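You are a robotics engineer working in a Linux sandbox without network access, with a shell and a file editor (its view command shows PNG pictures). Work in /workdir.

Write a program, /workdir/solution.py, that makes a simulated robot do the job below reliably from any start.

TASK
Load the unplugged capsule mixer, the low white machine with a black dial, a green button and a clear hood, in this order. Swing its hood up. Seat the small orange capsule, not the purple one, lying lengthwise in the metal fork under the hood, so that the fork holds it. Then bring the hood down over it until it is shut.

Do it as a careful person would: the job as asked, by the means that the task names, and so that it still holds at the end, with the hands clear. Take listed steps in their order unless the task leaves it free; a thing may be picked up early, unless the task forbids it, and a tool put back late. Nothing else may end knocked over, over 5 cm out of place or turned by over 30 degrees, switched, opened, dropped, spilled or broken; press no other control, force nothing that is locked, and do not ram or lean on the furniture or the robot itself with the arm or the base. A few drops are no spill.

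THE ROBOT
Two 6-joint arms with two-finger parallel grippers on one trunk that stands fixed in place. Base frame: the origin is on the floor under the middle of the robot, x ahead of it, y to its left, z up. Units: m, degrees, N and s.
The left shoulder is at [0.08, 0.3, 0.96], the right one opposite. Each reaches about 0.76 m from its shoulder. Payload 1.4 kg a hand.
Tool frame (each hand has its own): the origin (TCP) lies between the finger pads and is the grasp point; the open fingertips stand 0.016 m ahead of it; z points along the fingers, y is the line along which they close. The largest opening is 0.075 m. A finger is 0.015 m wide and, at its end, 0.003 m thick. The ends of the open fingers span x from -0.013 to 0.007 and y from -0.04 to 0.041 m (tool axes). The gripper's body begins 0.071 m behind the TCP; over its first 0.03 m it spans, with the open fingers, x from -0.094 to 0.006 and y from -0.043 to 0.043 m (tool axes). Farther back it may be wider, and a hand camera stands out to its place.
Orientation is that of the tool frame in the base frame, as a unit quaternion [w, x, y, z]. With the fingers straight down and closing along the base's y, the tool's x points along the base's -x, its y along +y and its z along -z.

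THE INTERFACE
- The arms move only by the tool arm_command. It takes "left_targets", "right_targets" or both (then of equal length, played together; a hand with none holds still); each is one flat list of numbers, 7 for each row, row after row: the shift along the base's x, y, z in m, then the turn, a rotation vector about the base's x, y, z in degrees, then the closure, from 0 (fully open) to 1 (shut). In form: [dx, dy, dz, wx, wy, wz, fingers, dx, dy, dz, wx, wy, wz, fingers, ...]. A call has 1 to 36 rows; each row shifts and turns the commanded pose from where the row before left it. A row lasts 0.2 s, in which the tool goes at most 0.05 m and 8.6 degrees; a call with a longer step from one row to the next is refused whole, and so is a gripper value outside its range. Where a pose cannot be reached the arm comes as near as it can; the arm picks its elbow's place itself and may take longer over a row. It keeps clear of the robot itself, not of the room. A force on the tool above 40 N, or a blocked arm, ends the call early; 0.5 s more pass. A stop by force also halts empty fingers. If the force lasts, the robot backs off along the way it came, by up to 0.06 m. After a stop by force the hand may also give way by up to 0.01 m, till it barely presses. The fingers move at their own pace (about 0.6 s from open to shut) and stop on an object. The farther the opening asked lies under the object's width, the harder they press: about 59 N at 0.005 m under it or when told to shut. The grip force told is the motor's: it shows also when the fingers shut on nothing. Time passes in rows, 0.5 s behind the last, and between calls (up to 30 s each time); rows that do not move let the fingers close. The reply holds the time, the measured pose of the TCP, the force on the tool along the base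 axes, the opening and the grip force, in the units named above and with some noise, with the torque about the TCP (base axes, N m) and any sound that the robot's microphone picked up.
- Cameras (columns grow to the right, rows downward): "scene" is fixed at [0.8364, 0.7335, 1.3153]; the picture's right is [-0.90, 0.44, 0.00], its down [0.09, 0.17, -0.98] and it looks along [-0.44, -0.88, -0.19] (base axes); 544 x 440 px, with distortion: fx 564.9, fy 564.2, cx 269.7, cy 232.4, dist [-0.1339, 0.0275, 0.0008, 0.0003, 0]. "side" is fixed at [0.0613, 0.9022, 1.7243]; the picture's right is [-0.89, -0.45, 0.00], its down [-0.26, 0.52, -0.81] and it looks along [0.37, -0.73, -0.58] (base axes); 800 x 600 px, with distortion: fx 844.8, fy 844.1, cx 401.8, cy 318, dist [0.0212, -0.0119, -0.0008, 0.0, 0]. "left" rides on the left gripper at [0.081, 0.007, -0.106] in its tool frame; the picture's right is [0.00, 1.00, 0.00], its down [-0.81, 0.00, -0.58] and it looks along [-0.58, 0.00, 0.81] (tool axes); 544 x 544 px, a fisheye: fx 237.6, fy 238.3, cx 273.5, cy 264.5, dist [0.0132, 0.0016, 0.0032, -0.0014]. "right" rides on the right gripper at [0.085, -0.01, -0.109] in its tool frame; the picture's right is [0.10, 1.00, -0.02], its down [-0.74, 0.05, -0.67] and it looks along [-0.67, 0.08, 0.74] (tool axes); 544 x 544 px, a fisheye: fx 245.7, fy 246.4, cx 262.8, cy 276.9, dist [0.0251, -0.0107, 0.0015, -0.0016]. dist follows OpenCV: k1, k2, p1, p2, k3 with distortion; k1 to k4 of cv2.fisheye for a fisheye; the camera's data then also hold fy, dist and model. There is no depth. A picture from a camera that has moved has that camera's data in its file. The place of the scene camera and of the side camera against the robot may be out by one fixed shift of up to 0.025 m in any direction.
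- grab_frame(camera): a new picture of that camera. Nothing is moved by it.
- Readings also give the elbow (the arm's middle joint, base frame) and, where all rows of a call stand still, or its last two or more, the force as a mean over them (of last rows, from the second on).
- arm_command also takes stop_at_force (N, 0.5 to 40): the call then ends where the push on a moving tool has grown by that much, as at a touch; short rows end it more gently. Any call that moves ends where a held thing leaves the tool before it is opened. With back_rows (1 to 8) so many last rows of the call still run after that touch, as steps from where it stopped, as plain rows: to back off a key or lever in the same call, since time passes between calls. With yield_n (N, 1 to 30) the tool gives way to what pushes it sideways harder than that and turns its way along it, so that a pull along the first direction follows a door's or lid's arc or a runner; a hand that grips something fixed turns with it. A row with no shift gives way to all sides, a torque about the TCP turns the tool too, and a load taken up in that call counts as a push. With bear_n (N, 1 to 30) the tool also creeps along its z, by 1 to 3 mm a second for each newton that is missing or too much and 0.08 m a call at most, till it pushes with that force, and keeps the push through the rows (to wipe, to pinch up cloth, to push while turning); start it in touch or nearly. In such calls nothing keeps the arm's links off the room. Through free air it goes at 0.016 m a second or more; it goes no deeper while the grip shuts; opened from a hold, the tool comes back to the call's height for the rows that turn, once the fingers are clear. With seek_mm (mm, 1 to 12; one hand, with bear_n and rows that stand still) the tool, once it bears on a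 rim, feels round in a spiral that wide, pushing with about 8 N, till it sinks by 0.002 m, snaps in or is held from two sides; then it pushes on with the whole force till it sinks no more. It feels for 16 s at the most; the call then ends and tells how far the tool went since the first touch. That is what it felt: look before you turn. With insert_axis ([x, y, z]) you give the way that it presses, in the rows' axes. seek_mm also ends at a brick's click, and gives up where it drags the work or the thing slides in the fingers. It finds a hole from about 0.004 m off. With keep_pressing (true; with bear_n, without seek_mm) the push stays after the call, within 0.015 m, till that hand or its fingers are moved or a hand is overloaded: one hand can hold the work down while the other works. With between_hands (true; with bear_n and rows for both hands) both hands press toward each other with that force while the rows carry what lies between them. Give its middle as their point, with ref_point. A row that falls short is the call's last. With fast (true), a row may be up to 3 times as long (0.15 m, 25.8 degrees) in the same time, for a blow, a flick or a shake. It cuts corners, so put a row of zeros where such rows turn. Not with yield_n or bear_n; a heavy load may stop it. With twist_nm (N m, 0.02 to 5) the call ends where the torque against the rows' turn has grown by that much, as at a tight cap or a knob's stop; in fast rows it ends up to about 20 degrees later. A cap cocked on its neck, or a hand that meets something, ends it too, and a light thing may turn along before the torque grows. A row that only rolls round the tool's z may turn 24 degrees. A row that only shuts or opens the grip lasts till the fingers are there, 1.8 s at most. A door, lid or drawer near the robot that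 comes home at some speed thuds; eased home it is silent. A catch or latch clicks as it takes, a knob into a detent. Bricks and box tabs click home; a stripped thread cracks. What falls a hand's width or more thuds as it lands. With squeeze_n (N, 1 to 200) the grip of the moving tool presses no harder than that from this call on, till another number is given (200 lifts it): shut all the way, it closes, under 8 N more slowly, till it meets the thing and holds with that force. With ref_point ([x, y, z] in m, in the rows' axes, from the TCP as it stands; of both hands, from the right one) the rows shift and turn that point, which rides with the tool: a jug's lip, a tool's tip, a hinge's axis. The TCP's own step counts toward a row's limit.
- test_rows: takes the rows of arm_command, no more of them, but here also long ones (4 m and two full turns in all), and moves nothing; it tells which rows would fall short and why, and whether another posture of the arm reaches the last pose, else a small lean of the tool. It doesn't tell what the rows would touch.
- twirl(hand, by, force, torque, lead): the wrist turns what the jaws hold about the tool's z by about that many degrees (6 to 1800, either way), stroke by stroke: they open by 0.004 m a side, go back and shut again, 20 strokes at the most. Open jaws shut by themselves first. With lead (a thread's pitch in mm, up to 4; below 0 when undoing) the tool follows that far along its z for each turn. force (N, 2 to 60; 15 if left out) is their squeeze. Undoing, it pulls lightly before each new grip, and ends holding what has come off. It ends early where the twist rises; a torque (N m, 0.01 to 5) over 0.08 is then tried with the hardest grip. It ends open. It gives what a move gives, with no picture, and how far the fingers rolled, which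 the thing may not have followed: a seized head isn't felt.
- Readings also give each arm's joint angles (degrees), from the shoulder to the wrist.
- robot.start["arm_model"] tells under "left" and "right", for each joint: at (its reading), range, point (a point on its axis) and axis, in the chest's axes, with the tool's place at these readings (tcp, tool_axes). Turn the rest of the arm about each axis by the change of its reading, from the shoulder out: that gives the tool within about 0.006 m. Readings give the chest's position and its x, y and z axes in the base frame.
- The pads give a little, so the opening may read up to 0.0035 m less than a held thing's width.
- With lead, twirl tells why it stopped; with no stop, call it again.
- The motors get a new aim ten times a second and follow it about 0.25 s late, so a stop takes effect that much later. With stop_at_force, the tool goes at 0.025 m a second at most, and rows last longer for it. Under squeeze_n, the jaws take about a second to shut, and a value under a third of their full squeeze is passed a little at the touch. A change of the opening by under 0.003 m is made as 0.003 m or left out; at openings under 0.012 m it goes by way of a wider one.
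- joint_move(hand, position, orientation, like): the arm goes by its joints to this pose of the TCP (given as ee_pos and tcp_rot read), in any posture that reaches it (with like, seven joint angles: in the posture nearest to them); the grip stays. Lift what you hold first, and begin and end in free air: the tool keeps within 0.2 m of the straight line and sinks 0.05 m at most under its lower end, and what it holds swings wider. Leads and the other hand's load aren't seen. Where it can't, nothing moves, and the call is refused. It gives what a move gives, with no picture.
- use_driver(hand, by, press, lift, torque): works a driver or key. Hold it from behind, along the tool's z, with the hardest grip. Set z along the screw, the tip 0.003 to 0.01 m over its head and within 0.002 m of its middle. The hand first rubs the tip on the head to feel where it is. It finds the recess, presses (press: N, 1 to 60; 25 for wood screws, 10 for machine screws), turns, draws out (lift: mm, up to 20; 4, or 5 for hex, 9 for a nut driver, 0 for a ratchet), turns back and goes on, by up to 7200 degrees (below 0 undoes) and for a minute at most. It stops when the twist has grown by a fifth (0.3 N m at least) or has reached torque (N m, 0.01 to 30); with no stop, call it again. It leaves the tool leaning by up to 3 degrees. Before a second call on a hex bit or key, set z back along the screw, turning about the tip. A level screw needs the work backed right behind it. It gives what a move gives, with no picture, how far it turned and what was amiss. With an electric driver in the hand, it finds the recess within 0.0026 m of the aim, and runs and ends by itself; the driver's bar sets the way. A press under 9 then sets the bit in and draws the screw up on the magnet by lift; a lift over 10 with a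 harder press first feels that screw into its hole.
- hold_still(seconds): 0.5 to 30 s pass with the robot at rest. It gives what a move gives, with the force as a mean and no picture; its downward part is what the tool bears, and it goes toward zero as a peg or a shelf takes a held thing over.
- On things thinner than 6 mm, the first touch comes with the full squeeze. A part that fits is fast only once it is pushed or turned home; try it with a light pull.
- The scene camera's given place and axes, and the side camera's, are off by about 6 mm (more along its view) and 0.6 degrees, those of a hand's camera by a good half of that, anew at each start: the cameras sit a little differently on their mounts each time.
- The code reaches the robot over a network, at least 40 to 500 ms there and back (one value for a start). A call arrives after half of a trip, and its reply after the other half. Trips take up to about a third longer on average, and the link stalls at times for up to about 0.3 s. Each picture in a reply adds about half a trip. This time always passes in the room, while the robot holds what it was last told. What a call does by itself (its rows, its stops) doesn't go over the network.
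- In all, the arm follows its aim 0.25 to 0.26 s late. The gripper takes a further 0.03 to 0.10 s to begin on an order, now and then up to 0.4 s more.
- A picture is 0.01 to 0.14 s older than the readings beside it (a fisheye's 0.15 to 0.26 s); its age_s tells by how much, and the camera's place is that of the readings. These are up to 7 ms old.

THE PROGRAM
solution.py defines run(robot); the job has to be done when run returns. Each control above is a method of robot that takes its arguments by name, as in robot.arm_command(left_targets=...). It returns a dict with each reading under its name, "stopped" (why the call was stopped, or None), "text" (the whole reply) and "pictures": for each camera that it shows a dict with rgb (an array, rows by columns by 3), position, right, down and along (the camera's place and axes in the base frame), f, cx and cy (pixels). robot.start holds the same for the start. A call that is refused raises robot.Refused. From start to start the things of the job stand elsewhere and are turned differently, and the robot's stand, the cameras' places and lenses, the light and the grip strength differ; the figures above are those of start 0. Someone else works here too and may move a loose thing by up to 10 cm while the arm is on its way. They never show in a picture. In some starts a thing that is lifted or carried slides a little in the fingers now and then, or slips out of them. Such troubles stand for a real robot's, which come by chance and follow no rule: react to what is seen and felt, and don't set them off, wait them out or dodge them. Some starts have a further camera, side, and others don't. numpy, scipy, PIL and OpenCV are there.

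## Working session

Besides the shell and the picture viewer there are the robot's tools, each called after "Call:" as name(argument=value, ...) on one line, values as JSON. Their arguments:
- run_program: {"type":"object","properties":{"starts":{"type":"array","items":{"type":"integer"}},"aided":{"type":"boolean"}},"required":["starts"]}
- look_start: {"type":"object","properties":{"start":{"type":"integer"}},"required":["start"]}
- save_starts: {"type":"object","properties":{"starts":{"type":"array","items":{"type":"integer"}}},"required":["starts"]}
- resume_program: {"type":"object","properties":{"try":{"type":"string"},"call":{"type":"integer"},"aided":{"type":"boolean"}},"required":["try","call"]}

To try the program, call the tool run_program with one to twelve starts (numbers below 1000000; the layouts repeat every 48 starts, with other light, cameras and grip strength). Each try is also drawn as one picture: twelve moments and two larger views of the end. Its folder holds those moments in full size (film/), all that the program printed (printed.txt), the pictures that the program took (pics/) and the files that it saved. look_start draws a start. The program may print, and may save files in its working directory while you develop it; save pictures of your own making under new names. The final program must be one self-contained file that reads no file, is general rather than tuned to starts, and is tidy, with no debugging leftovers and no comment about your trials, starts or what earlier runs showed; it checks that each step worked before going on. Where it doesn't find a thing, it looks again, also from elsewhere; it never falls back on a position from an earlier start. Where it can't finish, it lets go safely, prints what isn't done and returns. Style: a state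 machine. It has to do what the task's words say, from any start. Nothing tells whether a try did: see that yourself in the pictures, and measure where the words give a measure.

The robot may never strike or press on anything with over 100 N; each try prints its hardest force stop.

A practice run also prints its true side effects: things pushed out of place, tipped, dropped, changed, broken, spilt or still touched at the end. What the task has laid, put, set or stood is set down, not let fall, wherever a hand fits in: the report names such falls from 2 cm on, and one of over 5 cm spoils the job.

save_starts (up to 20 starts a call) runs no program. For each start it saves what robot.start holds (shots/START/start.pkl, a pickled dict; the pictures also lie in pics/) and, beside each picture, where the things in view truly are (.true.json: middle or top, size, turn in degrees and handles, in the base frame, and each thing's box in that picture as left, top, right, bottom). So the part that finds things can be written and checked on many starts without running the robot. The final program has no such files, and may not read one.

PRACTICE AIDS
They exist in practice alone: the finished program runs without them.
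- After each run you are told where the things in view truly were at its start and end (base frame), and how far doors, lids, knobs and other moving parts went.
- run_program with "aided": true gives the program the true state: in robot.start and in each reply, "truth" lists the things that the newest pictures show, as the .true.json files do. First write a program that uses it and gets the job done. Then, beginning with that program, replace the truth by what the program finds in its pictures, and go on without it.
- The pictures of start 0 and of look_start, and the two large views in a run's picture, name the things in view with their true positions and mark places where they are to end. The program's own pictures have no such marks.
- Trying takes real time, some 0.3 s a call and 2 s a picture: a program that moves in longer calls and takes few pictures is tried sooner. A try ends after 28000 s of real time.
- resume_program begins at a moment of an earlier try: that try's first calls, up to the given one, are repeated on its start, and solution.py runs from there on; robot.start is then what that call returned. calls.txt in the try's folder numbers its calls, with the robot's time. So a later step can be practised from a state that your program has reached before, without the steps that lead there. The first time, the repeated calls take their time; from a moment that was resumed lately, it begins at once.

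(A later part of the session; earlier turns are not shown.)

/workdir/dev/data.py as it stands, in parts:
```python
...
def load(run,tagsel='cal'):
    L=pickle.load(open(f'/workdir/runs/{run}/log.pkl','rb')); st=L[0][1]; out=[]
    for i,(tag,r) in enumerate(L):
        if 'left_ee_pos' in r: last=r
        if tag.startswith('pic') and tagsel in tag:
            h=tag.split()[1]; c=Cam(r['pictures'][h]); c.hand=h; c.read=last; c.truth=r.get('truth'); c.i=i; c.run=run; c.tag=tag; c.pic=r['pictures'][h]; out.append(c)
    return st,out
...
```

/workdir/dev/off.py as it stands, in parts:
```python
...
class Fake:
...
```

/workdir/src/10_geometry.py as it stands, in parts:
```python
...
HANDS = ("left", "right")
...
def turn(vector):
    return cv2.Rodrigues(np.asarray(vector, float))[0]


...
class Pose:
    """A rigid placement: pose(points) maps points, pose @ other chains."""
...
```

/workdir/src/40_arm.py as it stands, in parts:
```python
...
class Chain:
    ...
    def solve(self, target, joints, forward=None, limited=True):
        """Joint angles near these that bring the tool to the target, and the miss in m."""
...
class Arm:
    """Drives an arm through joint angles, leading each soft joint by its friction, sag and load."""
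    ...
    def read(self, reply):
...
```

```bash
cd /workdir && cat src/30_picture.py; cat tools/mk.sh tools/st.sh tools/seat.sh tools/ed.py; cat dev/wrap.py dev/e11.py
```

```text
# ---------------------------------------------------------------- pictures

Blob = namedtuple("Blob", "middle area")
# Points of a body, each of which belongs on the line through a pixel across a normal.
# Blur and shine shift the lines of one outline together: swell holds the usual ways (pixels).
Marks = namedtuple("Marks", "body points pixels normals swell")


def point_marks(body, points, pixels):
    """Marks that tie points to pixels in both directions."""
    normals = np.tile(np.eye(2), (len(points), 1))
    return Marks(body, np.repeat(points, 2, axis=0), np.repeat(pixels, 2, axis=0), normals, 0 * normals)


def sample(image, pixels, outside=0):
    """Interpolates an image at a two-dimensional array of pixel positions."""
    return cv2.remap(image, np.float32(pixels), None, cv2.INTER_LINEAR, borderValue=outside)


def blobs(mask, least):
    """Connected patches of a mask, the largest first."""
    _, _, stats, middles = cv2.connectedComponentsWithStats(np.uint8(mask))
    found = [Blob(m, s[4]) for m, s in zip(middles[1:], stats[1:]) if s[4] >= least]
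    return sorted(found, key=lambda blob: -blob.area)


def hiding(name, poses):
    """The parts that stand before this one, given the bodies' poses in the camera's frame."""
    def distance(other):
        return np.linalg.norm(poses[PARTS[other].body](PARTS[other].points.mean(0)))

    return tuple(other for other in HIDING.get(name, ()) if distance(other) < distance(name))


def camera_pose(data):
    axes = np.array([data["right"], data["down"], data["along"]], float).T
    return Pose(data["position"], Rotation.from_matrix(axes).as_matrix())


class Picture:
    """A white-balanced picture of a hand's fisheye camera."""

    def __init__(self, data, hand, joints, opening):
        self.hand, self.joints, self.opening = hand, joints, opening
        self.focal = np.array([data["f"], data["fy"]])
        self.centre = np.array([data["cx"], data["cy"]])
        self.distortion = np.r_[np.asarray(data["dist"])[::-1], 1.0]
        raw = cv2.GaussianBlur(np.float32(data["rgb"]), (0, 0), 0.6)
        level = raw.mean(2)
        self.rgb = raw / np.median(raw[level >= np.percentile(level, 60)], axis=0)
        self.hidden = self.robot_mask()

    def robot_mask(self):
        """Large black areas: the grippers and the rim round the lens."""
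        black = np.uint8((self.rgb.mean(2) < 0.42) & (np.ptp(self.rgb, axis=2) < 0.12))
        thick = cv2.morphologyEx(black, cv2.MORPH_OPEN, np.ones((7, 7)))
        _, labels, stats, _ = cv2.connectedComponentsWithStats(thick)
        mask = thick * (stats[labels, 4] > 2500)
        for _ in range(8):
            mask = cv2.dilate(mask, np.ones((3, 3))) * black
        return np.float32(cv2.dilate(mask, np.ones((5, 5))))

    def colour(self, name):
        r, g, b = self.rgb.transpose(2, 0, 1)
        if name == "teal":
            return ((g + b) / 2 > 1.7 * r + 0.05) & (b > 0.8 * g) & (g > 0.65 * b)
        if name == "green":
            return g > 1.25 * np.maximum(r, b) + 0.03
        if name == "orange":
            return (r > 1.3 * g + 0.02) & (g > 1.2 * b + 0.01) & (r > 0.22)
        return self.rgb.max(2) < 0.38

    def project(self, points):
        """Pixels of points in the camera's frame."""
        side = np.hypot(points[..., 0], points[..., 1]) + 1e-12
        angle = np.arctan2(side, points[..., 2])
        bent = angle * np.polyval(self.distortion, np.minimum(angle, 1.4) ** 2)
        return points[..., :2] * (bent / side)[..., None] * self.focal + self.centre

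    def ray(self, pixels):
        flat = (np.asarray(pixels, float) - self.centre) / self.focal
        angle = bent = np.linalg.norm(flat, axis=-1, keepdims=True)
        for _ in range(8):
            angle = bent / np.polyval(self.distortion, np.minimum(angle, 1.4) ** 2)
        return np.concatenate([unit(flat) * np.sin(angle), np.cos(angle)], axis=-1)

    def shows(self, pixels):
        return sample(self.hidden, pixels[None], 1)[0] < 0.1

    def outline(self, points, pose, spacing):
        """Points, pixels and outward normals along the outline of a convex shape."""
        seen = pose(points)
        ahead = unit(seen.mean(0))
        across = unit(np.cross([0, 1, 0], ahead))
        depth = np.maximum(seen @ ahead, 5 * MM)
        flat = np.c_[seen @ across, seen @ np.cross(ahead, across)] / depth[:, None]
        first = cv2.convexHull(np.float32(1000 * flat), returnPoints=False).ravel()
        second = np.roll(first, -1)
        corners = self.project(seen)
        lengths = np.linalg.norm(corners[second] - corners[first], axis=1) + 1e-9
        ends = np.cumsum(lengths)
        count = max(4, int(ends[-1] / spacing))
        along = (np.arange(count) + 0.5) * ends[-1] / count
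        side = np.searchsorted(ends, along)
        span = points[second[side]] - points[first[side]]
        spots = points[second[side]] - ((ends[side] - along) / lengths[side])[:, None] * span
        pixels = self.project(pose(spots))
        tangents = unit(self.project(pose(spots + 1e-3 * span)) - pixels)
        return spots, pixels, np.c_[tangents[:, 1], -tangents[:, 0]]

    def within(self, name, poses, pixels):
        """How far (pixels) each pixel lies within a part's outline."""
        outline = np.float32(self.outline(PARTS[name].points, poses[PARTS[name].body], 2)[1])
        return np.array([cv2.pointPolygonTest(outline, tuple(pixel), True) for pixel in pixels])

    def edges(self, name, poses, reach):
        """Marks on the edges within reach (pixels) of a part's outline, and how many were sought,
        given the bodies' poses in the camera's frame."""
        part = PARTS[name]
        spots, pixels, normals = self.outline(part.points, poses[part.body], part.spacing)
        sought = self.shows(pixels)
        for cover in BLENDING.get(name, ()) + hiding(name, poses):
            sought &= self.within(cover, poses, pixels) < -0.3
        if name == "plunger":
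            sought &= self.within("flange", poses, pixels) > 2
        steps = np.arange(-reach - 1.5, reach + 1.6, 0.5)
        lines = pixels[:, None] + steps[:, None] * normals[:, None]
        level = sample(self.rgb, lines) @ np.float32(part.mix)
        fall = level[:, :-4] - level[:, 4:]
        fall[sample(self.hidden, lines[:, 2:-2], 1) > 0.1] = np.nan
        before, here, after, steps = fall[:, :-2], fall[:, 1:-1], fall[:, 2:], steps[3:-3]
        score = np.where((here >= before) & (here > after), here, 0) * np.exp(-0.5 * (steps / reach) ** 2)
        rows = np.flatnonzero(sought & (score.max(1) > part.contrast))
        best = rows, score.argmax(1)[rows]
        bend = np.minimum(before[best] - 2 * here[best] + after[best], -1e-9)
        offsets = steps[best[1]] + 0.25 * (before[best] - after[best]) / bend
        found = pixels[rows] + offsets[:, None] * normals[rows]
        extent = ((pixels - pixels.mean(0)) * normals).sum(1)
        swell = np.c_[np.full(len(extent), 0.6), extent / (np.abs(extent).max() + 1e-9)]
        return Marks(part.body, spots[rows], found, normals[rows], swell[rows]), int(sought.sum())

    def fingertip(self, pixel, direction, reach=16):
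        """The end of the black finger that points in this direction near this pixel."""
        normal = np.array([-direction[1], direction[0]])
        along = np.arange(-reach - 12, reach, 0.25)
        across = np.arange(-reach - 8, reach + 8, 0.25)
        patch = sample(self.rgb.max(2), pixel + along[:, None, None] * direction + across[:, None] * normal)
        limit = np.percentile(patch[:40], 4) + 0.12
        for _ in range(2):
            count, labels, stats, _ = cv2.connectedComponentsWithStats(np.uint8(patch < limit))
            rooted = [k for k in range(1, count) if stats[k, 1] == 0]
            finger = labels == max(rooted, key=lambda k: stats[k, 4], default=-1)
            widths = finger.sum(1) / 4
            end = max(np.flatnonzero(widths >= 1.5), default=0)
            if not 40 < end < len(along) - 12:
                return None
            middle = np.nonzero(finger[end - 12:end - 3])[1].mean()
            behind = np.percentile(patch[end - 20:end + 16, max(0, int(middle) - 28):int(middle) + 28], 60)
            limit = (behind + np.median(patch[end - 40:end - 12][finger[end - 40:end - 12]])) / 2
        if behind - limit < 0.1 or not (5 < widths[end - 12] < 9.5 and 8 < widths[end - 40] < 17.5):
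            return None
        return pixel + along[end] * direction + (across[0] + middle / 4) * normal


#!/bin/bash
cd /workdir; cat src/*.py $1 dev/wrap.py > solution.py; python3 -c "import solution"
#!/bin/bash
# compact list of states of each try of a run
for d in /workdir/runs/$1_start*; do echo "$(basename $d): $(grep -E '^==|Traceback|Error' $d/out.txt | sed -E "s/== //; s/_capsule//; s/_hood//; s/choose_grasp/ch/; s/inspect/i/; s/'skew', //; s/'tilt', //; s/[',]//g; s/ +$//" | tr '\n' '|' | cut -c1-900)"; done
#!/bin/bash
# seat.sh RUN_startN [lines] [state]
awk "/== ${3:-seat_capsule}/{f=1} f" /workdir/runs/$1/out.txt | sed -E 's/ hood [-0-9.]+ cap/ T/; s/(track_capsule|find_capsule) (True|False) \[[^]]*\]/\1 \2/; s/\. / /g; s/ +/ /g; s/\[ /[/g; s/track_/t_/; s/ [0-9]+s / /' | grep -v 't_mixer True' | head -${2:-30}
def sub(f,*pairs):
    f='/workdir/'+f; s=open(f).read()
    for a,b in pairs:
        assert s.count(a)==1,(f,a,s.count(a)); s=s.replace(a,b)
    open(f,'w').write(s)
def between(f,a,b,new):
    f='/workdir/'+f; s=open(f).read(); i=s.index(a); j=s.index(b,i+1); open(f,'w').write(s[:i]+new+s[j:])

# ======== development wrapper
import pickle, traceback
np.set_printoptions(precision=4,suppress=True,linewidth=200)
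LOG=[]; OUT=[]
def say(*a): OUT.append(' '.join(map(str,a)))
def tget(T,name): return [t for t in (T or []) if t['name']==name]
def mm(v): return (np.array(v)*1000).round(1)
class Rec:
    def __init__(s,r): s.r=r; s.start=r.start; s.Refused=r.Refused; LOG.append(['start',r.start]); s.truth=r.start.get('truth'); s.B=None; s.t=0
    def arm_command(s,**k):
        r=s.r.arm_command(**k); LOG.append(['go',r,k]); s.truth=r.get('truth'); s.t=r['t']
        x=[l for l in r['text'].split('\n') if not l.startswith(('left_','right_','t:','chest')) and 'joints allow' not in l]
        if x: say('   !!',x)
        return r
    def grab_frame(s,camera):
        s.snap(); r=s.r.grab_frame(camera=camera); LOG.append(['pic '+camera,r]); s.truth=r.get('truth'); return r
    def snap(s):
        e=[e for e in LOG if e[0].startswith(('pic left','pic right'))]
        if e and len(e[-1])==2 and s.B is not None: e[-1].append((s.B.state.copy(),s.B.covariance.copy(),s.B.holder))
    def __getattr__(s,n): return getattr(s.r,n)
    def tr(s):
        for t in tget(s.truth,'mixer fork inside'): s.M=Pose(np.array(t['top'])-[0,0,.107],turn(UP*np.radians(t['yaw']+90))); s.yaw=t['yaw']+90
        if 'M' not in s.__dict__: return ''
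        return ' '.join([f"hood {t['now']}" for t in tget(s.truth,'mixer hood')]+[f"cap {mm(s.M.inverse()(t['centre'])).round()} {wrap(t['yaw']-s.yaw)} {t['tilt']}" for t in tget(s.truth,'cement capsule') if t['centre'] not in s.purple])
_binit=Belief.__init__
OPS=[]; DEPTH=[0]
def _bi(s,arms): DEPTH[0]+=1; _binit(s,arms); arms['left'].robot.B=s; DEPTH[0]-=1
Belief.__init__=_bi
def _op(cls,name):
    f=getattr(cls,name)
    def g(s,*a):
        B=getattr(s,'belief',s)
        if not DEPTH[0]: OPS.append((cls.__name__,name,len(LOG)-1,['PIC' if isinstance(x,Picture) else x for x in a],{h:x.joints.copy() for h,x in B.arms.items()},STATE[0]))
        DEPTH[0]+=1
        try: return f(s,*a)
        finally: DEPTH[0]-=1
    setattr(cls,name,g)
STATE=['']
for _n in 'arrive forget loosen lay_capsule take_capsule lose_capsule'.split(): _op(Belief,_n)
for _n in 'track_mixer find_mixer track_capsule find_capsule'.split(): _op(Sight,_n)
_follow=Arm.follow
def _fo(s,path,push=None,**k):
    r=_follow(s,path,push,**k); B=s.robot.B; t=B.tool(s.hand); e=t(FINGERTIP)-B.tool(s.hand,path[-1])(FINGERTIP)
    say(' ',len(LOG)-1,'%.0fs'%s.robot.t,s.hand[0],len(path),'tip',mm(B.mixer.inverse()(t(FINGERTIP))),'err',mm(e),'F',s.force,'' if push is None else 'push %s'%np.round(push,1),s.robot.tr()); return r
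Arm.follow=_fo
_grip=Arm.grip
def _gr(s,o,**k):
    r=_grip(s,o,**k); say(' ',len(LOG)-1,s.hand[0],'grip',mm(o),'->',mm(r),LOG[-1][1].get(s.hand+'_gripper_force'),s.robot.tr()); return r
Arm.grip=_gr
def _logged(cls,name):
    f=getattr(cls,name)
    def g(s,*a,**k):
        r=f(s,*a,**k); B=s.belief
        say('   ',len(LOG)-1,name,bool(r),*((mm(B.capsule.p),'%.0f'%heading(B.capsule.R[:,0]),B.holder and 'held %s %s'%(mm(B.state[5:8]),np.degrees(B.state[8:11]).round()) or '','rel',mm(B.mixer.inverse()(B.capsule.p)),B.arms['left'].robot.tr()) if 'caps' in name else (mm(B.mixer.p),'%.1f hood %.1f'%(np.degrees(B.state[3]),B.hood_angle)))); return r
    setattr(cls,name,g)
for _n in('track_mixer','find_mixer','search_mixer','track_capsule','find_capsule'): _logged(Sight,_n)
def _state(name):
    f=getattr(Job,name)
    def g(s):
        STATE[0]=name; say('==',name,(s.grasp.hand.name,'skew',s.grasp.skew,'tilt',s.grasp.tilt,'az %.0f'%wrap(s.grasp.azimuth)) if name=='pick_capsule' else '')
        try: return f(s)
        except Exception as e: say('== TROUBLE',repr(e)); raise
    g.__name__=name; setattr(Job,name,g)
for _n in 'survey inspect unlatch_hood raise_hood lower_hood locate_capsule choose_grasp pick_capsule relay_capsule seat_capsule recover check_seat drag_capsule withdraw nudge_capsule'.split():
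    if hasattr(Job,_n): _state(_n)
_main=run
def run(robot):
    r=Rec(robot); m=tget(r.truth,'capsule mixer'); r.purple=[t['centre'] for t in tget(r.truth,'cement capsule') if m and t['yaw']==m[0]['yaw']]
    try: _main(r)
    except Exception: say(traceback.format_exc()); print('EXCEPTION',traceback.format_exc()[-300:])
    finally:
        r.snap(); open('out.txt','w').write('\n'.join(OUT)+'\n'); pickle.dump(LOG,open('log.pkl','wb')); pickle.dump(OPS,open('ops.pkl','wb'))

_cs=Job.check_seat
def _cs2(self):
    r=_cs(self); h=self.worker
    if self.seated and abs(self.robot.start['left_ee_pos'][0]-0.3972)<0.0004:
        h.arm.grip(0.012)
        def at(z): return self.belief.mixer@putting(np.array([7,0,4])*MM,np.array([0,0,z])*MM,tool_axes(0,70))
        h.travel(at(150)); h.settle(at(132))
        for f in (2,6,10,15,20,26): h.glide(at(124),push=-f*UP)
        h.picture()
        for f in (15,5,0): h.glide(at(124),push=-f*UP)
        h.glide(at(150)); h.picture()
    return r
Job.check_seat=_cs2
```

```bash
cd /workdir && cat dev/off.py dev/r1.py dev/r2.py dev/v1.py; ls runs | tail -20; tools/seat.sh 012_start5 40
```

```text
# offline helpers on top of the real sources
import glob,pickle,sys,time
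for _f in sorted(glob.glob('/workdir/src/*.py')): exec(compile(open(_f).read(),_f,'exec'))
np.set_printoptions(precision=4,suppress=True,linewidth=200)
class Fake:
    def __init__(s,st): s.start=st
def loadrun(run):
    L=pickle.load(open(f'/workdir/runs/{run}/log.pkl','rb')); st=L[0][1]
    arms={h:Arm(Fake(st),h) for h in HANDS}; P=[]
    for i,e in enumerate(L):
        tag,r=e[:2]
        if 'left_ee_pos' in r:
            for a in arms.values(): a.read(r)
        if tag.startswith(('pic left','pic right')):
            a=arms[tag.split()[1]]; a.robot.grab_frame=lambda camera: r; p=a.picture(); p.raw=r['pictures'][a.hand]['rgb']; p.truth=r.get('truth'); p.tag=tag; p.i=i; p.extra=e[2] if len(e)>2 else None; P.append(p)
    return st,arms,P
def draw(p,poses,names,size=(480,360),z=4,pad=15,lines=True):
    A=np.vstack([p.outline(PARTS[n].points,poses[PARTS[n].body],2.5)[1] for n in names])
    lo=np.clip(A.min(0)-pad,0,520); hi=np.clip(A.max(0)+pad,20,543); s=min(np.array(size)/(hi-lo)); c=(lo+hi)/2
    M=np.array([[-s,0,size[0]/2+s*c[0]],[0,-s,size[1]/2+s*c[1]]]); im=cv2.warpAffine(p.raw,M,size,flags=cv2.INTER_CUBIC)
    if lines:
        for u in A@M[:,:2].T+M[:,2]: cv2.circle(im,tuple(np.clip(u*16,-1e5,1e5).astype(int)),12,(0,255,255) if names[0] in CAPSULE else (255,0,0),-1,cv2.LINE_AA,4)
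    cv2.putText(im,str(p.i),(3,14),0,.5,(255,255,0)); return im
def sheet(ims,n,f='/workdir/pics/m.png'):
    ims=list(ims)+[0*ims[0]]*(-len(ims)%n); cv2.imwrite(f,np.vstack([np.hstack(ims[i:i+n]) for i in range(0,len(ims),n)])[...,::-1])
def tget(T,name): return [t for t in T if t['name']==name]
def truth_of(p,purple_far=True):
    """(mixer pose, capsule place in mixer frame, tilt) from a picture's truth"""
    f=tget(p.truth or [],'mixer fork inside')
    if not f: return None
    M=Pose(np.array(f[0]['top'])-[0,0,.107],turn(UP*np.radians(f[0]['yaw']+90)))
    C=[(M.inverse()(t['centre']),t['tilt'],wrap(t['yaw']-f[0]['yaw']-90)) for t in tget(p.truth,'cement capsule')]
    return M,C
def pnp(p,poses,names,bodies,reaches=(4,2.5,2.5,2.5)):
    """free 6-dof fit of the given bodies together"""
    from scipy.optimize import least_squares
    poses=dict(poses)
    for reach in reaches:
        ms=[p.edges(n,poses,reach)[0] for n in names]; c=poses[bodies[0]].p
        def mv(x):
            D=Pose(c+x[:3],turn(x[3:6]))@Pose(-c); o={b:D@poses[b] for b in bodies}
            if 'hood' in o: o['hood']=o['hood']@hood_pose(x[6])
            return o
        def res(x):
            o=mv(x); return np.r_[np.concatenate([((p.project(o[m.body](m.points))-m.pixels)*m.normals).sum(1) for m in ms]),x[:3]/.03,x[3:]/.1]
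        r=least_squares(res,np.zeros(7),loss='cauchy',f_scale=.7,x_scale=[.001]*3+[.01]*4); poses.update(mv(r.x))
    return poses
def replay(run,each=None,upto=10**9,cache={}):
    """repeat the belief's operations of a run with the present code; each(op,state,picture,result,B,S)"""
    if cache.get('run')!=run: cache.clear(); cache.update(run=run,data=loadrun(run))
    st,arms,P=cache['data']; P={p.i:p for p in P}
    for a in arms.values(): a.read(st)
    B=Belief(arms); S=Sight(B)
    for cls,name,i,args,joints,state in pickle.load(open(f'/workdir/runs/{run}/ops.pkl','rb')):
        if i>upto or i>max(P): break
        for h in arms: arms[h].joints=joints[h]
        pic=any(isinstance(x,str) and x=='PIC' for x in args)
        r=getattr(B if cls=='Belief' else S,name)(*[P[i] if isinstance(x,str) and x=='PIC' else x for x in args])
        if each and pic and name!='arrive': each(name,state,P[i],r,B,S)
    return B
def cap_error(p,B):
    T=truth_of(p)
    if not T or not T[1]: return None
    rel=B.mixer.inverse()(B.capsule.p); c=min(T[1],key=lambda c:np.linalg.norm(c[0]-rel))
    return np.r_[(rel-c[0])*1e3,wrap(heading(B.capsule.R[:,0])-np.degrees(B.state[3])-c[2],180)],c[0]*1e3,c[1]
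exec(open('/workdir/dev/off.py').read())
np.set_printoptions(formatter={'float':lambda v:'%5.1f'%v})
for a in sys.argv[1:]:
    run,lo,hi=a.split(':'); rows={}
    def each(op,state,p,r,B,S):
        if p.i<int(lo): return
        e=cap_error(p,B); row=rows.setdefault(p.i,[state[:5],p.hand[0],'',None,0]); row[2]+=op[0]+op.split('_')[1][0]+'-+'[bool(r)]; row[3]=e
        row[4]=capsule_overlap(p,B.in_view(p,B.state)) if B.state[7]>-.5 else 0
    replay(run,each,int(hi)); print(run)
    for i,r in rows.items(): print(i,r[0],r[1],r[2].ljust(9),'ov %.2f'%r[4],*(('err',r[3][0],'T',r[3][1].round().astype(int),r[3][2]) if r[3] else ()))
# r2.py "patch code" runs... : depth error of the held capsule through each seating
exec(open('/workdir/dev/off.py').read())
exec(sys.argv[1])
def one(run):
    rows={}
    def each(op,state,p,r,B,S):
        e=cap_error(p,B)
        if e: rows[p.i]=(state,e,B.holder,rows.get(p.i,(0,0,0,True))[3] and bool(r))
    replay(run,each,260); out=[]; last=None; near=[]
    for i,(s,e,h,ok) in rows.items():
        if s=='seat_capsule':
            if last[0]!='seat_capsule': out.append(['%s@%d pick %4.1f |'%(run,i,last[1][0][0])])
            if len(out[-1])<9:
                out[-1].append('%4.1f%s'%(e[0][0],' ' if ok else '?'))
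                if e[1][2]<134: near.append(e[0][:3])
        last=(s,e)
    return [' '.join(o) for o in out],near
if __name__=='__main__':
    import multiprocessing as mp; cv2.setNumThreads(1); N=[]
    for o,n in mp.Pool(2).map(one,sys.argv[2:],1):
        if not globals().get('QUIET'): print('\n'.join(o))
        N+=n
    print('near: mean',np.mean(N,0).round(1),'sd',np.std(N,0).round(1))
exec(open('/workdir/dev/off.py').read())
run=sys.argv[1]; idx=[int(a) for a in sys.argv[2:]]
st,arms,P=loadrun(run); B=Belief(arms); ims=[]
for p in P:
    if p.i in idx:
        B.state,B.covariance=p.extra[:2]; poses=B.in_view(p,B.state)
        ims.append(draw(p,poses,('fork',),size=(600,400),pad=22,lines=False))
sheet(ims,3)
004_start0
005_start0
005_start1
005_start2
005_start3
006_start5
007_start0
007_start5
008_start0
008_start5
009_start0
009_start1
010_start0
010_start5
011_start0
012_start0
012_start13
012_start41
012_start5
== seat_capsule 
 78 l 13 tip [-59 0.4 149.9] err [-3.5 0.2 -2.4] F [-5.6 3.4 -3.6] T [-59 4 151.] 90.0 6
 79 t_capsule True 93 held [5.1 0.1 13.5] [91 -2 -137.] rel [-63.5 1.7 150.8] T [-59 4 151.] 90.0 6
 80 l 6 tip [-15.9 0.2 137.5] err [-0.6 0.2 0.2] F [6.1 -2.9 4.1] T [-17 -2 138.] 90.0 7
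 81 t_capsule True 93 held [5 0 13.5] [91 -2 -136.] rel [-20.4 -0.1 138.5] T [-17 -2 138.] 90.0 7
 82 l 4 tip [3.7 0.9 126 ] err [-1.1 0.8 -1.4] F [-10.4 2.8 -3.4] T [3 2 126.] 90.0 7
 83 l 1 tip [3.3 -1.2 126.1] err [-1.2 -1.2 -1.3] F [-4 0.7 -2 ] T [3 2 126.] 90.0 6
 84 l 1 tip [4.5 1.2 125 ] err [-0.2 1.3 -2.3] F [2.2 -1.9 1.9] T [3 2 125.] 90.0 6
 85 t_capsule True 93 held [4.7 0 13.7] [91 -3 -137.] rel [0.4 1.6 126.3] T [3 2 125.] 90.0 6
 86 l 4 tip [6.5 -1.2 122.9] err [2.4 -1 8.4] F [6 -2.5 4 ] push [0 0 0.] T [7 1 122.] 91.0 8
 87 t_capsule True 92 held [4.6 0 14 ] [92 -3 -137.] rel [2.8 -1.4 124.1] T [7 1 122.] 91.0 8
 88 l 1 tip [3.7 -0.2 128.7] err [-1.5 0.3 -0.8] F [1.4 1.1 1.3] push [0 0 0.] T [6 2 128.] 91.0 8
 89 l 1 tip [2.4 1.5 127.5] err [-1.8 1.3 0.2] F [-7.8 2.1 -3 ] T [4 1 128.] 90.0 7
 90 l 1 tip [4.9 -2.5 127.8] err [1.1 -2.4 0.4] F [2 1 1.2] T [7 -1 128.] 90.0 7
 91 l 1 tip [4.1 1.1 128 ] err [-0.1 1.1 0.6] F [7.5 -2.5 1.7] T [6 0 127.] 90.0 7
 92 t_capsule True 92 held [4.3 0 14.3] [92 -3 -136.] rel [1.1 0.7 129.3] T [6 0 127.] 90.0 7
 93 l 5 tip [6.2 0.2 122.1] err [2.6 0.4 7.6] F [6.8 -3.8 3.3] push [0 0 0.] T [8 -1 122.] 90.0 8
 94 t_capsule True 92 held [4.3 0 14.4] [92 -3 -137.] rel [3.1 0 123.2] T [8 -1 122.] 90.0 8
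 95 l 1 tip [6 1.2 131.9] err [-0.1 1.1 2.6] F [-7.1 2.7 -1.7] push [0 0 0.] T [8 0 132.] 90.0 8
 96 l 1 tip [2.8 -1.5 128.2] err [-0.6 -1.5 0.8] F [-6.5 2.7 -3.1] T [6 -0 129.] 90.0 7
 97 l 1 tip [5.4 0.5 127.6] err [1.8 0.7 0.1] F [2.6 -1 0.1] T [7 -1 127.] 90.0 7
 98 l 1 tip [1.6 -0.8 125.3] err [-1.8 -0.9 -2.2] F [-5.8 1.7 -4.2] T [4 1 125.] 90.0 7
 99 l 1 tip [3 1.4 126.6] err [-0.6 1.4 -0.9] F [-6 2.3 -2.2] T [5 1 127.] 90.0 7
 100 l 1 tip [3.5 -1.8 127.5] err [0.2 -1.7 0 ] F [-6.9 2.5 -1.8] T [6 -0 128.] 90.0 7
 101 t_capsule True 92 held [4.2 0 14.5] [92 -3 -136.] rel [0.5 -2.2 128.9] T [6 -0 128.] 90.0 7
 102 l 5 tip [6 -3 123.3] err [2.9 -2.7 8.8] F [6.5 -2.5 3.5] push [0 0 0.] T [8 -2 122.] 90.0 8
 103 t_capsule True 91 held [4.2 0 14.5] [92 -3 -135.] rel [3 -3 124.5] T [8 -2 122.] 90.0 8
 104 l 1 tip [5.1 -3.4 129 ] err [-0.3 -0.4 -0.8] F [-6.1 2.1 -2.1] push [0 0 0.] T [7 -3 129.] 90.0 8
 105 l 1 tip [3.5 1.4 127.3] err [0 1.5 -0.1] F [-6.9 2.9 -1.7] T [5 1 127.] 90.0 7
 106 l 1 tip [2.7 -0.2 128 ] err [-0.7 -0.2 0.5] F [-8.5 3.4 -3.9] T [5 1 128.] 90.0 7
 107 t_capsule True 92 held [4.1 0 14.6] [92 -3 -135.] rel [-0.1 -0.5 129.6] T [5 1 128.] 90.0 7
 108 l 5 tip [6.3 -1.3 122.8] err [3.1 -0.9 8.4] F [6.5 -2.5 3.6] push [0 0 0.] T [7 0 122.] 90.0 8
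 109 t_capsule True 91 held [4.2 0 14.5] [92 -3 -135.] rel [3 -1.3 124.1] T [7 0 122.] 90.0 8
 109 t_mixer False [638.4 148 852.1] 5.3 hood 88.2
 110 l 1 tip [6.3 -1.3 131.3] err [0 0 1.7] F [-13.5 4.7 -4 ] push [0 0 0.] T [8 0 132.] 90.0 8
 111 l 1 tip [3.7 1.1 129.2] err [0.3 1.2 1.7] F [-3.3 1 -1 ] T [4 1 129.] 90.0 7
 112 t_capsule True 92 held [4.2 0 14.6] [92 -3 -135.] rel [0.6 1.2 130.4] T [4 1 129.] 90.0 7
 113 l 5 tip [6 -0.8 122.7] err [2.7 -0.5 8.2] F [6.4 -3.5 3.7] push [0 0 0.] T [7 -2 122.] 90.0 8
 114 t_capsule True 92 held [4.1 0 14.6] [92 -3 -136.] rel [3 -1 123.9] T [7 -2 122.] 90.0 8
 115 l 1 tip [5.9 -0.6 128.6] err [0.5 -0.1 -0.7] F [-6.5 2.1 -1.9] push [0 0 0.] T [8 -2 128.] 90.0 7
```

```bash
cd /workdir && grep -h '!!' runs/012_start*/out.txt | cut -c1-140 | sort | uniq -c | sort -rn | head; cat > dev/f1.py <<'E'
exec(open('/workdir/dev/off.py').read())
np.set_printoptions(formatter={'float':lambda v:'%5.2f'%v})
for run in sys.argv[1:]:
    L=pickle.load(open(f'/workdir/runs/{run}/log.pkl','rb')); st=L[0][1]
    free={int(l.split()[0]) for l in open(f'/workdir/runs/{run}/out.txt') if ' tip ' in l and 'push' not in l}
    arms={h:Arm(Fake(st),h) for h in HANDS}; D={h:[] for h in HANDS}
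    for i,e in enumerate(L[:500]):
        if e[0]!='go': continue
        for h in HANDS:
            if h+'_targets' in e[2]:
                a=arms[h]; rows=np.reshape(e[2][h+'_targets'],(-1,7)); q0=a.joints
                for r in rows: a.aim=Pose(a.aim.p+r[:3],turn(np.radians(r[3:6]))@a.aim.R)
                a.read(e[1]); qc=a.chain.solve(a.aim,a.joints,limited=False)[0]
                if i in free and len(rows)<9: D[h].append(np.degrees(np.r_[qc-a.joints,a.joints-q0]))
    for h in HANDS:
        d=np.array(D[h])
        if len(d)<25: continue
        print(run,h,len(d))
        for lo,hi in((.03,.4),(.4,1.5),(1.5,50)):
            o=[]
            for j in range(6):
                m=(abs(d[:,6+j])>lo)&(abs(d[:,6+j])<hi)
                if m.sum()<5: o.append(' '*20); continue
                A=np.c_[np.ones(m.sum()),np.sign(d[m,6+j])]; c=np.linalg.lstsq(A,d[m,j],rcond=None)[0]
                o.append('%3d %5.2f %5.2f %4.2f'%(m.sum(),c[0],c[1],np.std(d[m,j]-A@c)))
            print('  ',' | '.join(o))
E
OMP_NUM_THREADS=1 python3 dev/f1.py 012_start0 012_start5 012_start13 012_start41
```

```text
012_start0 left 52
    24 -0.01  0.11 0.09 |  15  0.11  0.59 0.36 |  12 -0.19  0.17 0.51 |  15 -0.26  0.30 0.45 |  22  0.01  0.21 0.20 |  28 -0.02  0.20 0.25
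     6  0.06  0.21 0.06 |   7  0.35  0.35 0.34 |   8  0.07 -0.03 0.47 |   8 -0.41  0.23 0.19 |  14  0.09  0.16 0.18 |  13 -0.08  0.23 0.23
    15 -0.07  0.22 0.08 |  27  0.12  0.83 0.53 |  31 -0.20  0.42 1.06 |  28 -0.08  0.51 0.61 |  13 -0.05  0.42 0.14 |  10 -0.03  0.27 0.16
012_start5 left 104
    72  0.10  0.13 0.12 |  34 -0.36  0.37 0.72 |  19  0.25  0.00 0.73 |  21 -0.11  0.18 0.57 |  55  0.16  0.11 0.25 |  68  0.15  0.18 0.20
     6  0.18  0.23 0.04 |  30 -0.51  0.73 0.27 |  27  0.28  0.09 0.62 |  31 -0.03  0.15 0.40 |  17  0.16  0.21 0.15 |  19  0.20  0.26 0.14
    17  0.16  0.25 0.09 |  31 -0.36  0.76 0.28 |  51  0.50  0.31 0.57 |  50 -0.15  0.33 0.40 |  15  0.27  0.31 0.15 |  12  0.21  0.24 0.16
012_start13 right 106
    74  0.02  0.12 0.14 |  44 -0.41  0.51 0.63 |  22  0.15  0.08 0.68 |  21  0.06  0.04 0.52 |  70  0.00  0.12 0.25 |  62  0.12  0.19 0.22
     5  0.16  0.13 0.07 |  34 -0.10  0.44 0.28 |  37  0.30  0.09 0.51 |  41  0.08  0.19 0.47 |  12  0.12  0.23 0.11 |  19  0.13  0.13 0.15
    17  0.04  0.16 0.09 |  25 -0.32  0.64 0.30 |  47  0.09  0.29 0.47 |  43  0.25  0.36 0.39 |  12  0.10  0.34 0.11 |  17  0.27  0.23 0.14
012_start41 left 25
    11  0.06  0.13 0.03 |   6 -0.05  0.82 0.09 |                      |                      |  11  0.29  0.09 0.31 |   8 -0.16  0.27 0.12
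                        |                      |                      |   8 -0.14  0.27 0.34 |   6  0.35  0.32 0.14 |  11 -0.10  0.18 0.23
     9  0.01  0.17 0.03 |  16 -0.20  0.76 0.24 |  17  0.22  0.33 0.41 |  14 -0.28  0.26 0.33 |   6  0.07  0.35 0.19 |                     
012_start41 right 25
    19 -0.04  0.07 0.13 |  11 -0.19  0.42 0.35 |   8  0.27  0.11 0.20 |  12 -0.17  0.22 0.33 |  15 -0.01  0.05 0.22 |  14 -0.02  0.10 0.22
                        |   5 -0.17  0.46 0.10 |   9 -0.17  0.06 0.36 |   6  0.02  0.30 0.45 |   8  0.29  0.01 0.11 |   7  0.12  0.05 0.07
     5  0.05  0.15 0.03 |   6 -0.05  0.74 0.23 |                      |   5  0.09  0.43 0.10 |                      |                     
```

```bash
cd /workdir && cat > dev/f2.py <<'E'
exec(open('/workdir/dev/off.py').read())
np.set_printoptions(formatter={'float':lambda v:'%5.2f'%v})
def data(run,h,lo,hi):
    L=pickle.load(open(f'/workdir/runs/{run}/log.pkl','rb')); st=L[0][1]
    free={int(l.split()[0]) for l in open(f'/workdir/runs/{run}/out.txt') if ' tip ' in l and 'push' not in l}
    a=Arm(Fake(st),h); D=[]
    for i,e in enumerate(L[:hi]):
        if e[0]=='go' and h+'_targets' in e[2]:
            rows=np.reshape(e[2][h+'_targets'],(-1,7)); q0=a.joints
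            for r in rows: a.aim=Pose(a.aim.p+r[:3],turn(np.radians(r[3:6]))@a.aim.R)
            a.read(e[1]); qc=a.chain.solve(a.aim,a.joints,limited=False)[0]
            if i>=lo: D.append(np.r_[np.degrees(np.r_[qc-a.joints,a.joints-q0]),i in free,i])
    return np.array(D)
for run,h,lo,hi in (('012_start5','left',78,135),('012_start13','right',60,125)):
    d=data(run,h,lo,hi); f=d[:,12]>0; print(run,f.sum())
    for j in range(6):
        o=[]
        for sg in (.01,.05,.1,.2,.3,.5,.8):
            z=0; Z=[]
            for dq in d[:,6+j]: z=np.sign(dq)+(z-np.sign(dq))*np.exp(-abs(dq)/sg); Z.append(z)
            A=np.c_[np.ones(len(Z)),Z][f]; c=np.linalg.lstsq(A,d[f,j],rcond=None)[0]; o.append('%4.2f/%4.2f'%(c[1],np.std(d[f,j]-A@c)))
        print(j,*o)
    if h=='left':
        for r in d[:22]: print(int(r[13]),int(r[12]),r[:6],r[6:12])
E
OMP_NUM_THREADS=1 python3 dev/f2.py
```

```text
012_start5 24
0 0.12/0.05 0.13/0.05 0.14/0.05 0.20/0.06 0.23/0.07 0.23/0.09 0.22/0.10
1 0.58/0.42 0.52/0.50 0.50/0.54 0.51/0.57 0.55/0.58 0.66/0.60 0.74/0.61
2 0.09/0.48 0.09/0.48 0.09/0.48 0.10/0.48 0.12/0.48 0.13/0.48 0.14/0.48
3 0.11/0.40 0.11/0.40 0.11/0.40 0.12/0.40 0.13/0.39 0.14/0.40 0.16/0.40
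4 0.12/0.21 0.13/0.21 0.13/0.22 0.14/0.22 0.16/0.22 0.17/0.23 0.16/0.23
5 0.22/0.11 0.20/0.14 0.22/0.15 0.27/0.15 0.33/0.16 0.41/0.17 0.45/0.19
78 1 [ 0.29  0.85 -1.10  0.10  0.41 -0.21] [20.19  5.99 -32.52 20.25  2.61 -0.92]
80 1 [-0.13  0.24  0.25  0.23 -0.32 -0.10] [-2.05 10.28 -12.95  1.77 -1.52 -1.19]
82 1 [ 0.02  0.86 -1.22  1.23  0.07  0.07] [-1.31  4.80 -5.26  0.04 -0.81 -0.78]
83 1 [ 0.25  0.28 -0.02  0.30  0.38  0.34] [ 0.21  0.58 -1.20  0.94  0.13  0.33]
84 1 [ 0.01  0.24 -0.26  0.52  0.41  0.02] [-0.24  0.06  0.16 -0.23 -0.01 -0.36]
86 0 [ 0.25 -0.84  1.35 -0.40  0.02  0.54] [ 0.28 -0.87  2.88 -3.36  0.44  0.37]
88 0 [ 0.33  0.36 -0.19  0.18  0.26  0.44] [ 0.06  0.47 -2.44  2.39  0.09  0.22]
89 1 [-0.01  0.23  0.36 -0.41 -0.11 -0.14] [-0.25  0.49 -1.09  1.41 -0.61 -0.37]
90 1 [ 0.23  0.19  0.39 -0.05  0.01 -0.05] [ 0.22  0.04  0.35 -1.25 -0.13 -0.11]
91 1 [-0.01 -0.83 -0.11  0.40  0.37  0.07] [-0.24 -0.23  0.18  0.35  0.10 -0.11]
93 0 [ 0.06 -1.02  1.73 -0.84  0.46  0.16] [-0.07 -0.61  2.68 -2.95 -0.15 -0.14]
95 0 [-0.01  0.65 -0.17  0.47  0.32  0.15] [-0.01  0.14 -2.22  1.87  0.20 -0.01]
96 1 [ 0.23  0.21  0.38 -0.00 -0.01  0.42] [ 0.25  0.65 -0.95  1.44 -0.30  0.31]
97 1 [ 0.05 -1.02  0.36  0.05  0.56  0.09] [-0.29 -0.02  0.41 -0.82 -0.12 -0.31]
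98 1 [ 0.25 -0.83 -0.47  0.44  0.42  0.29] [ 0.28 -0.20  0.50  0.42  0.19  0.44]
99 1 [-0.01  0.29 -0.14  0.22  0.39 -0.02] [-0.22  0.16 -0.51  0.23  0.03 -0.37]
100 1 [ 0.19  0.51 -0.62  0.30 -0.09  0.44] [ 0.26 -0.22  0.47 -0.79  0.02  0.17]
102 0 [ 0.17 -0.43  0.45  0.51  0.02 -0.01] [ 0.03 -1.00  3.34 -3.24 -0.23 -0.14]
104 0 [ 0.40  0.45 -0.50  0.66  0.40 -0.03] [-0.09  0.31 -2.03  1.75 -0.46 -0.01]
105 1 [ 0.02  0.72 -0.98  1.05  0.45  0.55] [-0.22  0.55 -1.18  1.82  0.49  0.01]
106 1 [ 0.28  0.37 -0.09  0.23  0.27  0.37] [ 0.22  0.46 -1.10  0.98  0.20  0.19]
108 0 [ 0.31 -0.58  0.76  0.13  0.27 -0.03] [-0.02 -1.07  3.83 -4.09  0.00 -0.24]
012_start13 24
0 0.13/0.11 0.13/0.12 0.15/0.11 0.19/0.11 0.21/0.11 0.21/0.11 0.20/0.12
1 0.54/0.31 0.55/0.33 0.56/0.34 0.59/0.35 0.59/0.37 0.59/0.39 0.62/0.40
2 0.13/0.44 0.13/0.44 0.13/0.44 0.13/0.44 0.13/0.44 0.15/0.43 0.18/0.43
3 0.18/0.32 0.18/0.32 0.18/0.32 0.19/0.33 0.19/0.33 0.19/0.34 0.20/0.34
4 0.12/0.32 0.15/0.31 0.20/0.30 0.26/0.29 0.30/0.28 0.36/0.26 0.42/0.24
5 0.17/0.22 0.17/0.23 0.18/0.23 0.21/0.23 0.23/0.23 0.27/0.23 0.27/0.23
```

```bash
cd /workdir && tools/seat.sh 012_start41 32; grep -h 'grip 0.0' runs/012_start*/out.txt | cut -c1-50 | head -12
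```

```text
== seat_capsule 
 81 l 18 tip [-53.2 0.3 151.5] err [-1 0.9 -1.8] F [-5.6 3.2 -2.3] T [-57 -4 154.] 89.0 15
 82 t_capsule True 84 held [6.8 0.6 10.1] [92 -1 -131.] rel [-62.6 -0 152.6] T [-57 -4 154.] 89.0 15
 83 l 6 tip [-11.8 -0.1 138.3] err [-0.6 0.6 -0.3] F [-7.1 2.7 -2.8] T [-14 0 139.] 90.0 15
 84 t_capsule True 84 held [7.1 0.7 9.4] [92 -2 -130.] rel [-21.4 1.7 138.3] T [-14 0 139.] 90.0 15
 85 l 5 tip [9.4 -1.1 129.5] err [-0.1 -0.4 0.9] F [-8.4 3.8 -3 ] T [9 -2 130.] 90.0 15
 86 t_capsule True 84 held [7.3 0.7 9.2] [92 -2 -129.] rel [0.1 0.3 129.6] T [9 -2 130.] 90.0 15
 87 l 5 tip [11.3 -1.5 122.7] err [1.4 -0.8 7.1] F [6 -4.1 2.4] push [0 0 0.] T [10 -2 123.] 89.0 15
 88 t_capsule True 84 held [6.5 0.7 9.9] [92 -2 -129.] rel [2.4 -0.1 123.2] T [10 -2 123.] 89.0 15
 89 l 1 tip [11.1 -1.4 125.1] err [-0.4 0.3 -4.4] F [-6.6 2.4 -1.1] push [0 0 0.] T [10 -2 126.] 89.0 15
 90 l 1 tip [8.2 -3.1 128.2] err [-0.7 -2.3 -0.1] F [-7.2 4.5 -2.6] T [8 -1 129.] 90.0 14
 91 l 1 tip [9.8 -0 127.3] err [1 0.6 -1 ] F [7.7 -4.6 1.7] T [8 -1 127.] 90.0 14
 92 t_capsule True 84 held [6.8 0.7 9.8] [92 -2 -126.] rel [0.4 0.8 127.2] T [8 -1 127.] 90.0 14
 93 l 4 tip [10.2 -0.5 122 ] err [1.2 0.2 6.4] F [7.4 -5.1 2.4] push [0 0 0.] T [9 -2 122.] 90.0 15
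 94 t_capsule True 83 held [6.4 0.7 10.2] [92 -2 -126.] rel [1.7 0.7 122.4] T [9 -0 122.] 90.0 15
 95 l 1 tip [8.6 0.2 124.9] err [-1.6 1.1 -4.2] F [-3.6 1.9 -1 ] push [0 0 0.] T [7 0 125.] 90.0 15
 96 l 1 tip [6.9 -1.4 127.2] err [-1.7 -0.6 -1.1] F [1.7 -1 2.5] T [6 1 128.] 90.0 14
 97 l 1 tip [7.5 0.9 127.2] err [-0.9 1.7 -1.1] F [-4.3 1.7 -0.7] T [6 1 128.] 90.0 14
 98 l 1 tip [7.7 -1.8 129.5] err [-0.9 -1 1.2] F [-7.3 3.9 -2.6] T [7 1 130.] 90.0 14
 99 l 1 tip [9.3 0.2 128.3] err [0.8 0.9 -0 ] F [5 -2.8 1.9] T [8 0 129.] 90.0 14
 100 t_capsule True 84 held [6.7 0.7 9.9] [91 -2 -125.] rel [0.4 1.5 128.3] T [8 0 129.] 90.0 14
 101 l 5 tip [11.6 -0.7 122.7] err [2.8 -0.1 7.1] F [7.5 -4.3 4 ] push [0 0 0.] T [10 -0 123.] 90.0 15
 102 t_capsule True 84 held [6.6 0.8 10 ] [92 -2 -125.] rel [2.8 0.5 122.8] T [10 -0 123.] 90.0 15
 103 l 1 tip [11.6 0.8 127.9] err [-0.1 1.1 -1.6] F [-5.5 2.9 -1.2] push [0 0 0.] T [10 -0 128.] 90.0 15
 104 l 1 tip [9.1 -1.5 128.4] err [0.3 -0.8 -0 ] F [-4.2 3 -1 ] T [9 0 128.] 90.0 14
 105 t_capsule True 84 held [6.7 0.8 9.9] [92 -2 -126.] rel [0.2 -0.4 128.5] T [9 0 128.] 90.0 14
 106 l 5 tip [9.8 -2 122.1] err [0.8 -1.2 6.5] F [5.2 -2.9 1.8] push [0 0 0.] T [9 -2 122.] 90.0 15
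 107 t_capsule True 85 held [6.3 0.8 10.3] [91 -1 -125.] rel [1.4 -1.3 122.4] T [9 -2 122.] 90.0 15
 108 l grip 40.0 -> 40.2 0.1 T [-2 -0 115.] 91.0 90
== check_seat 
 109 l 5 tip [-8.7 -1.9 146.1] err [1.2 -1.9 1.1] F [7 -3.8 2.2] T [-2 -0 115.] 91.0 90
 110 l grip 75.0 -> 75.0 0.1 T [-2 -0 115.] 91.0 90
```

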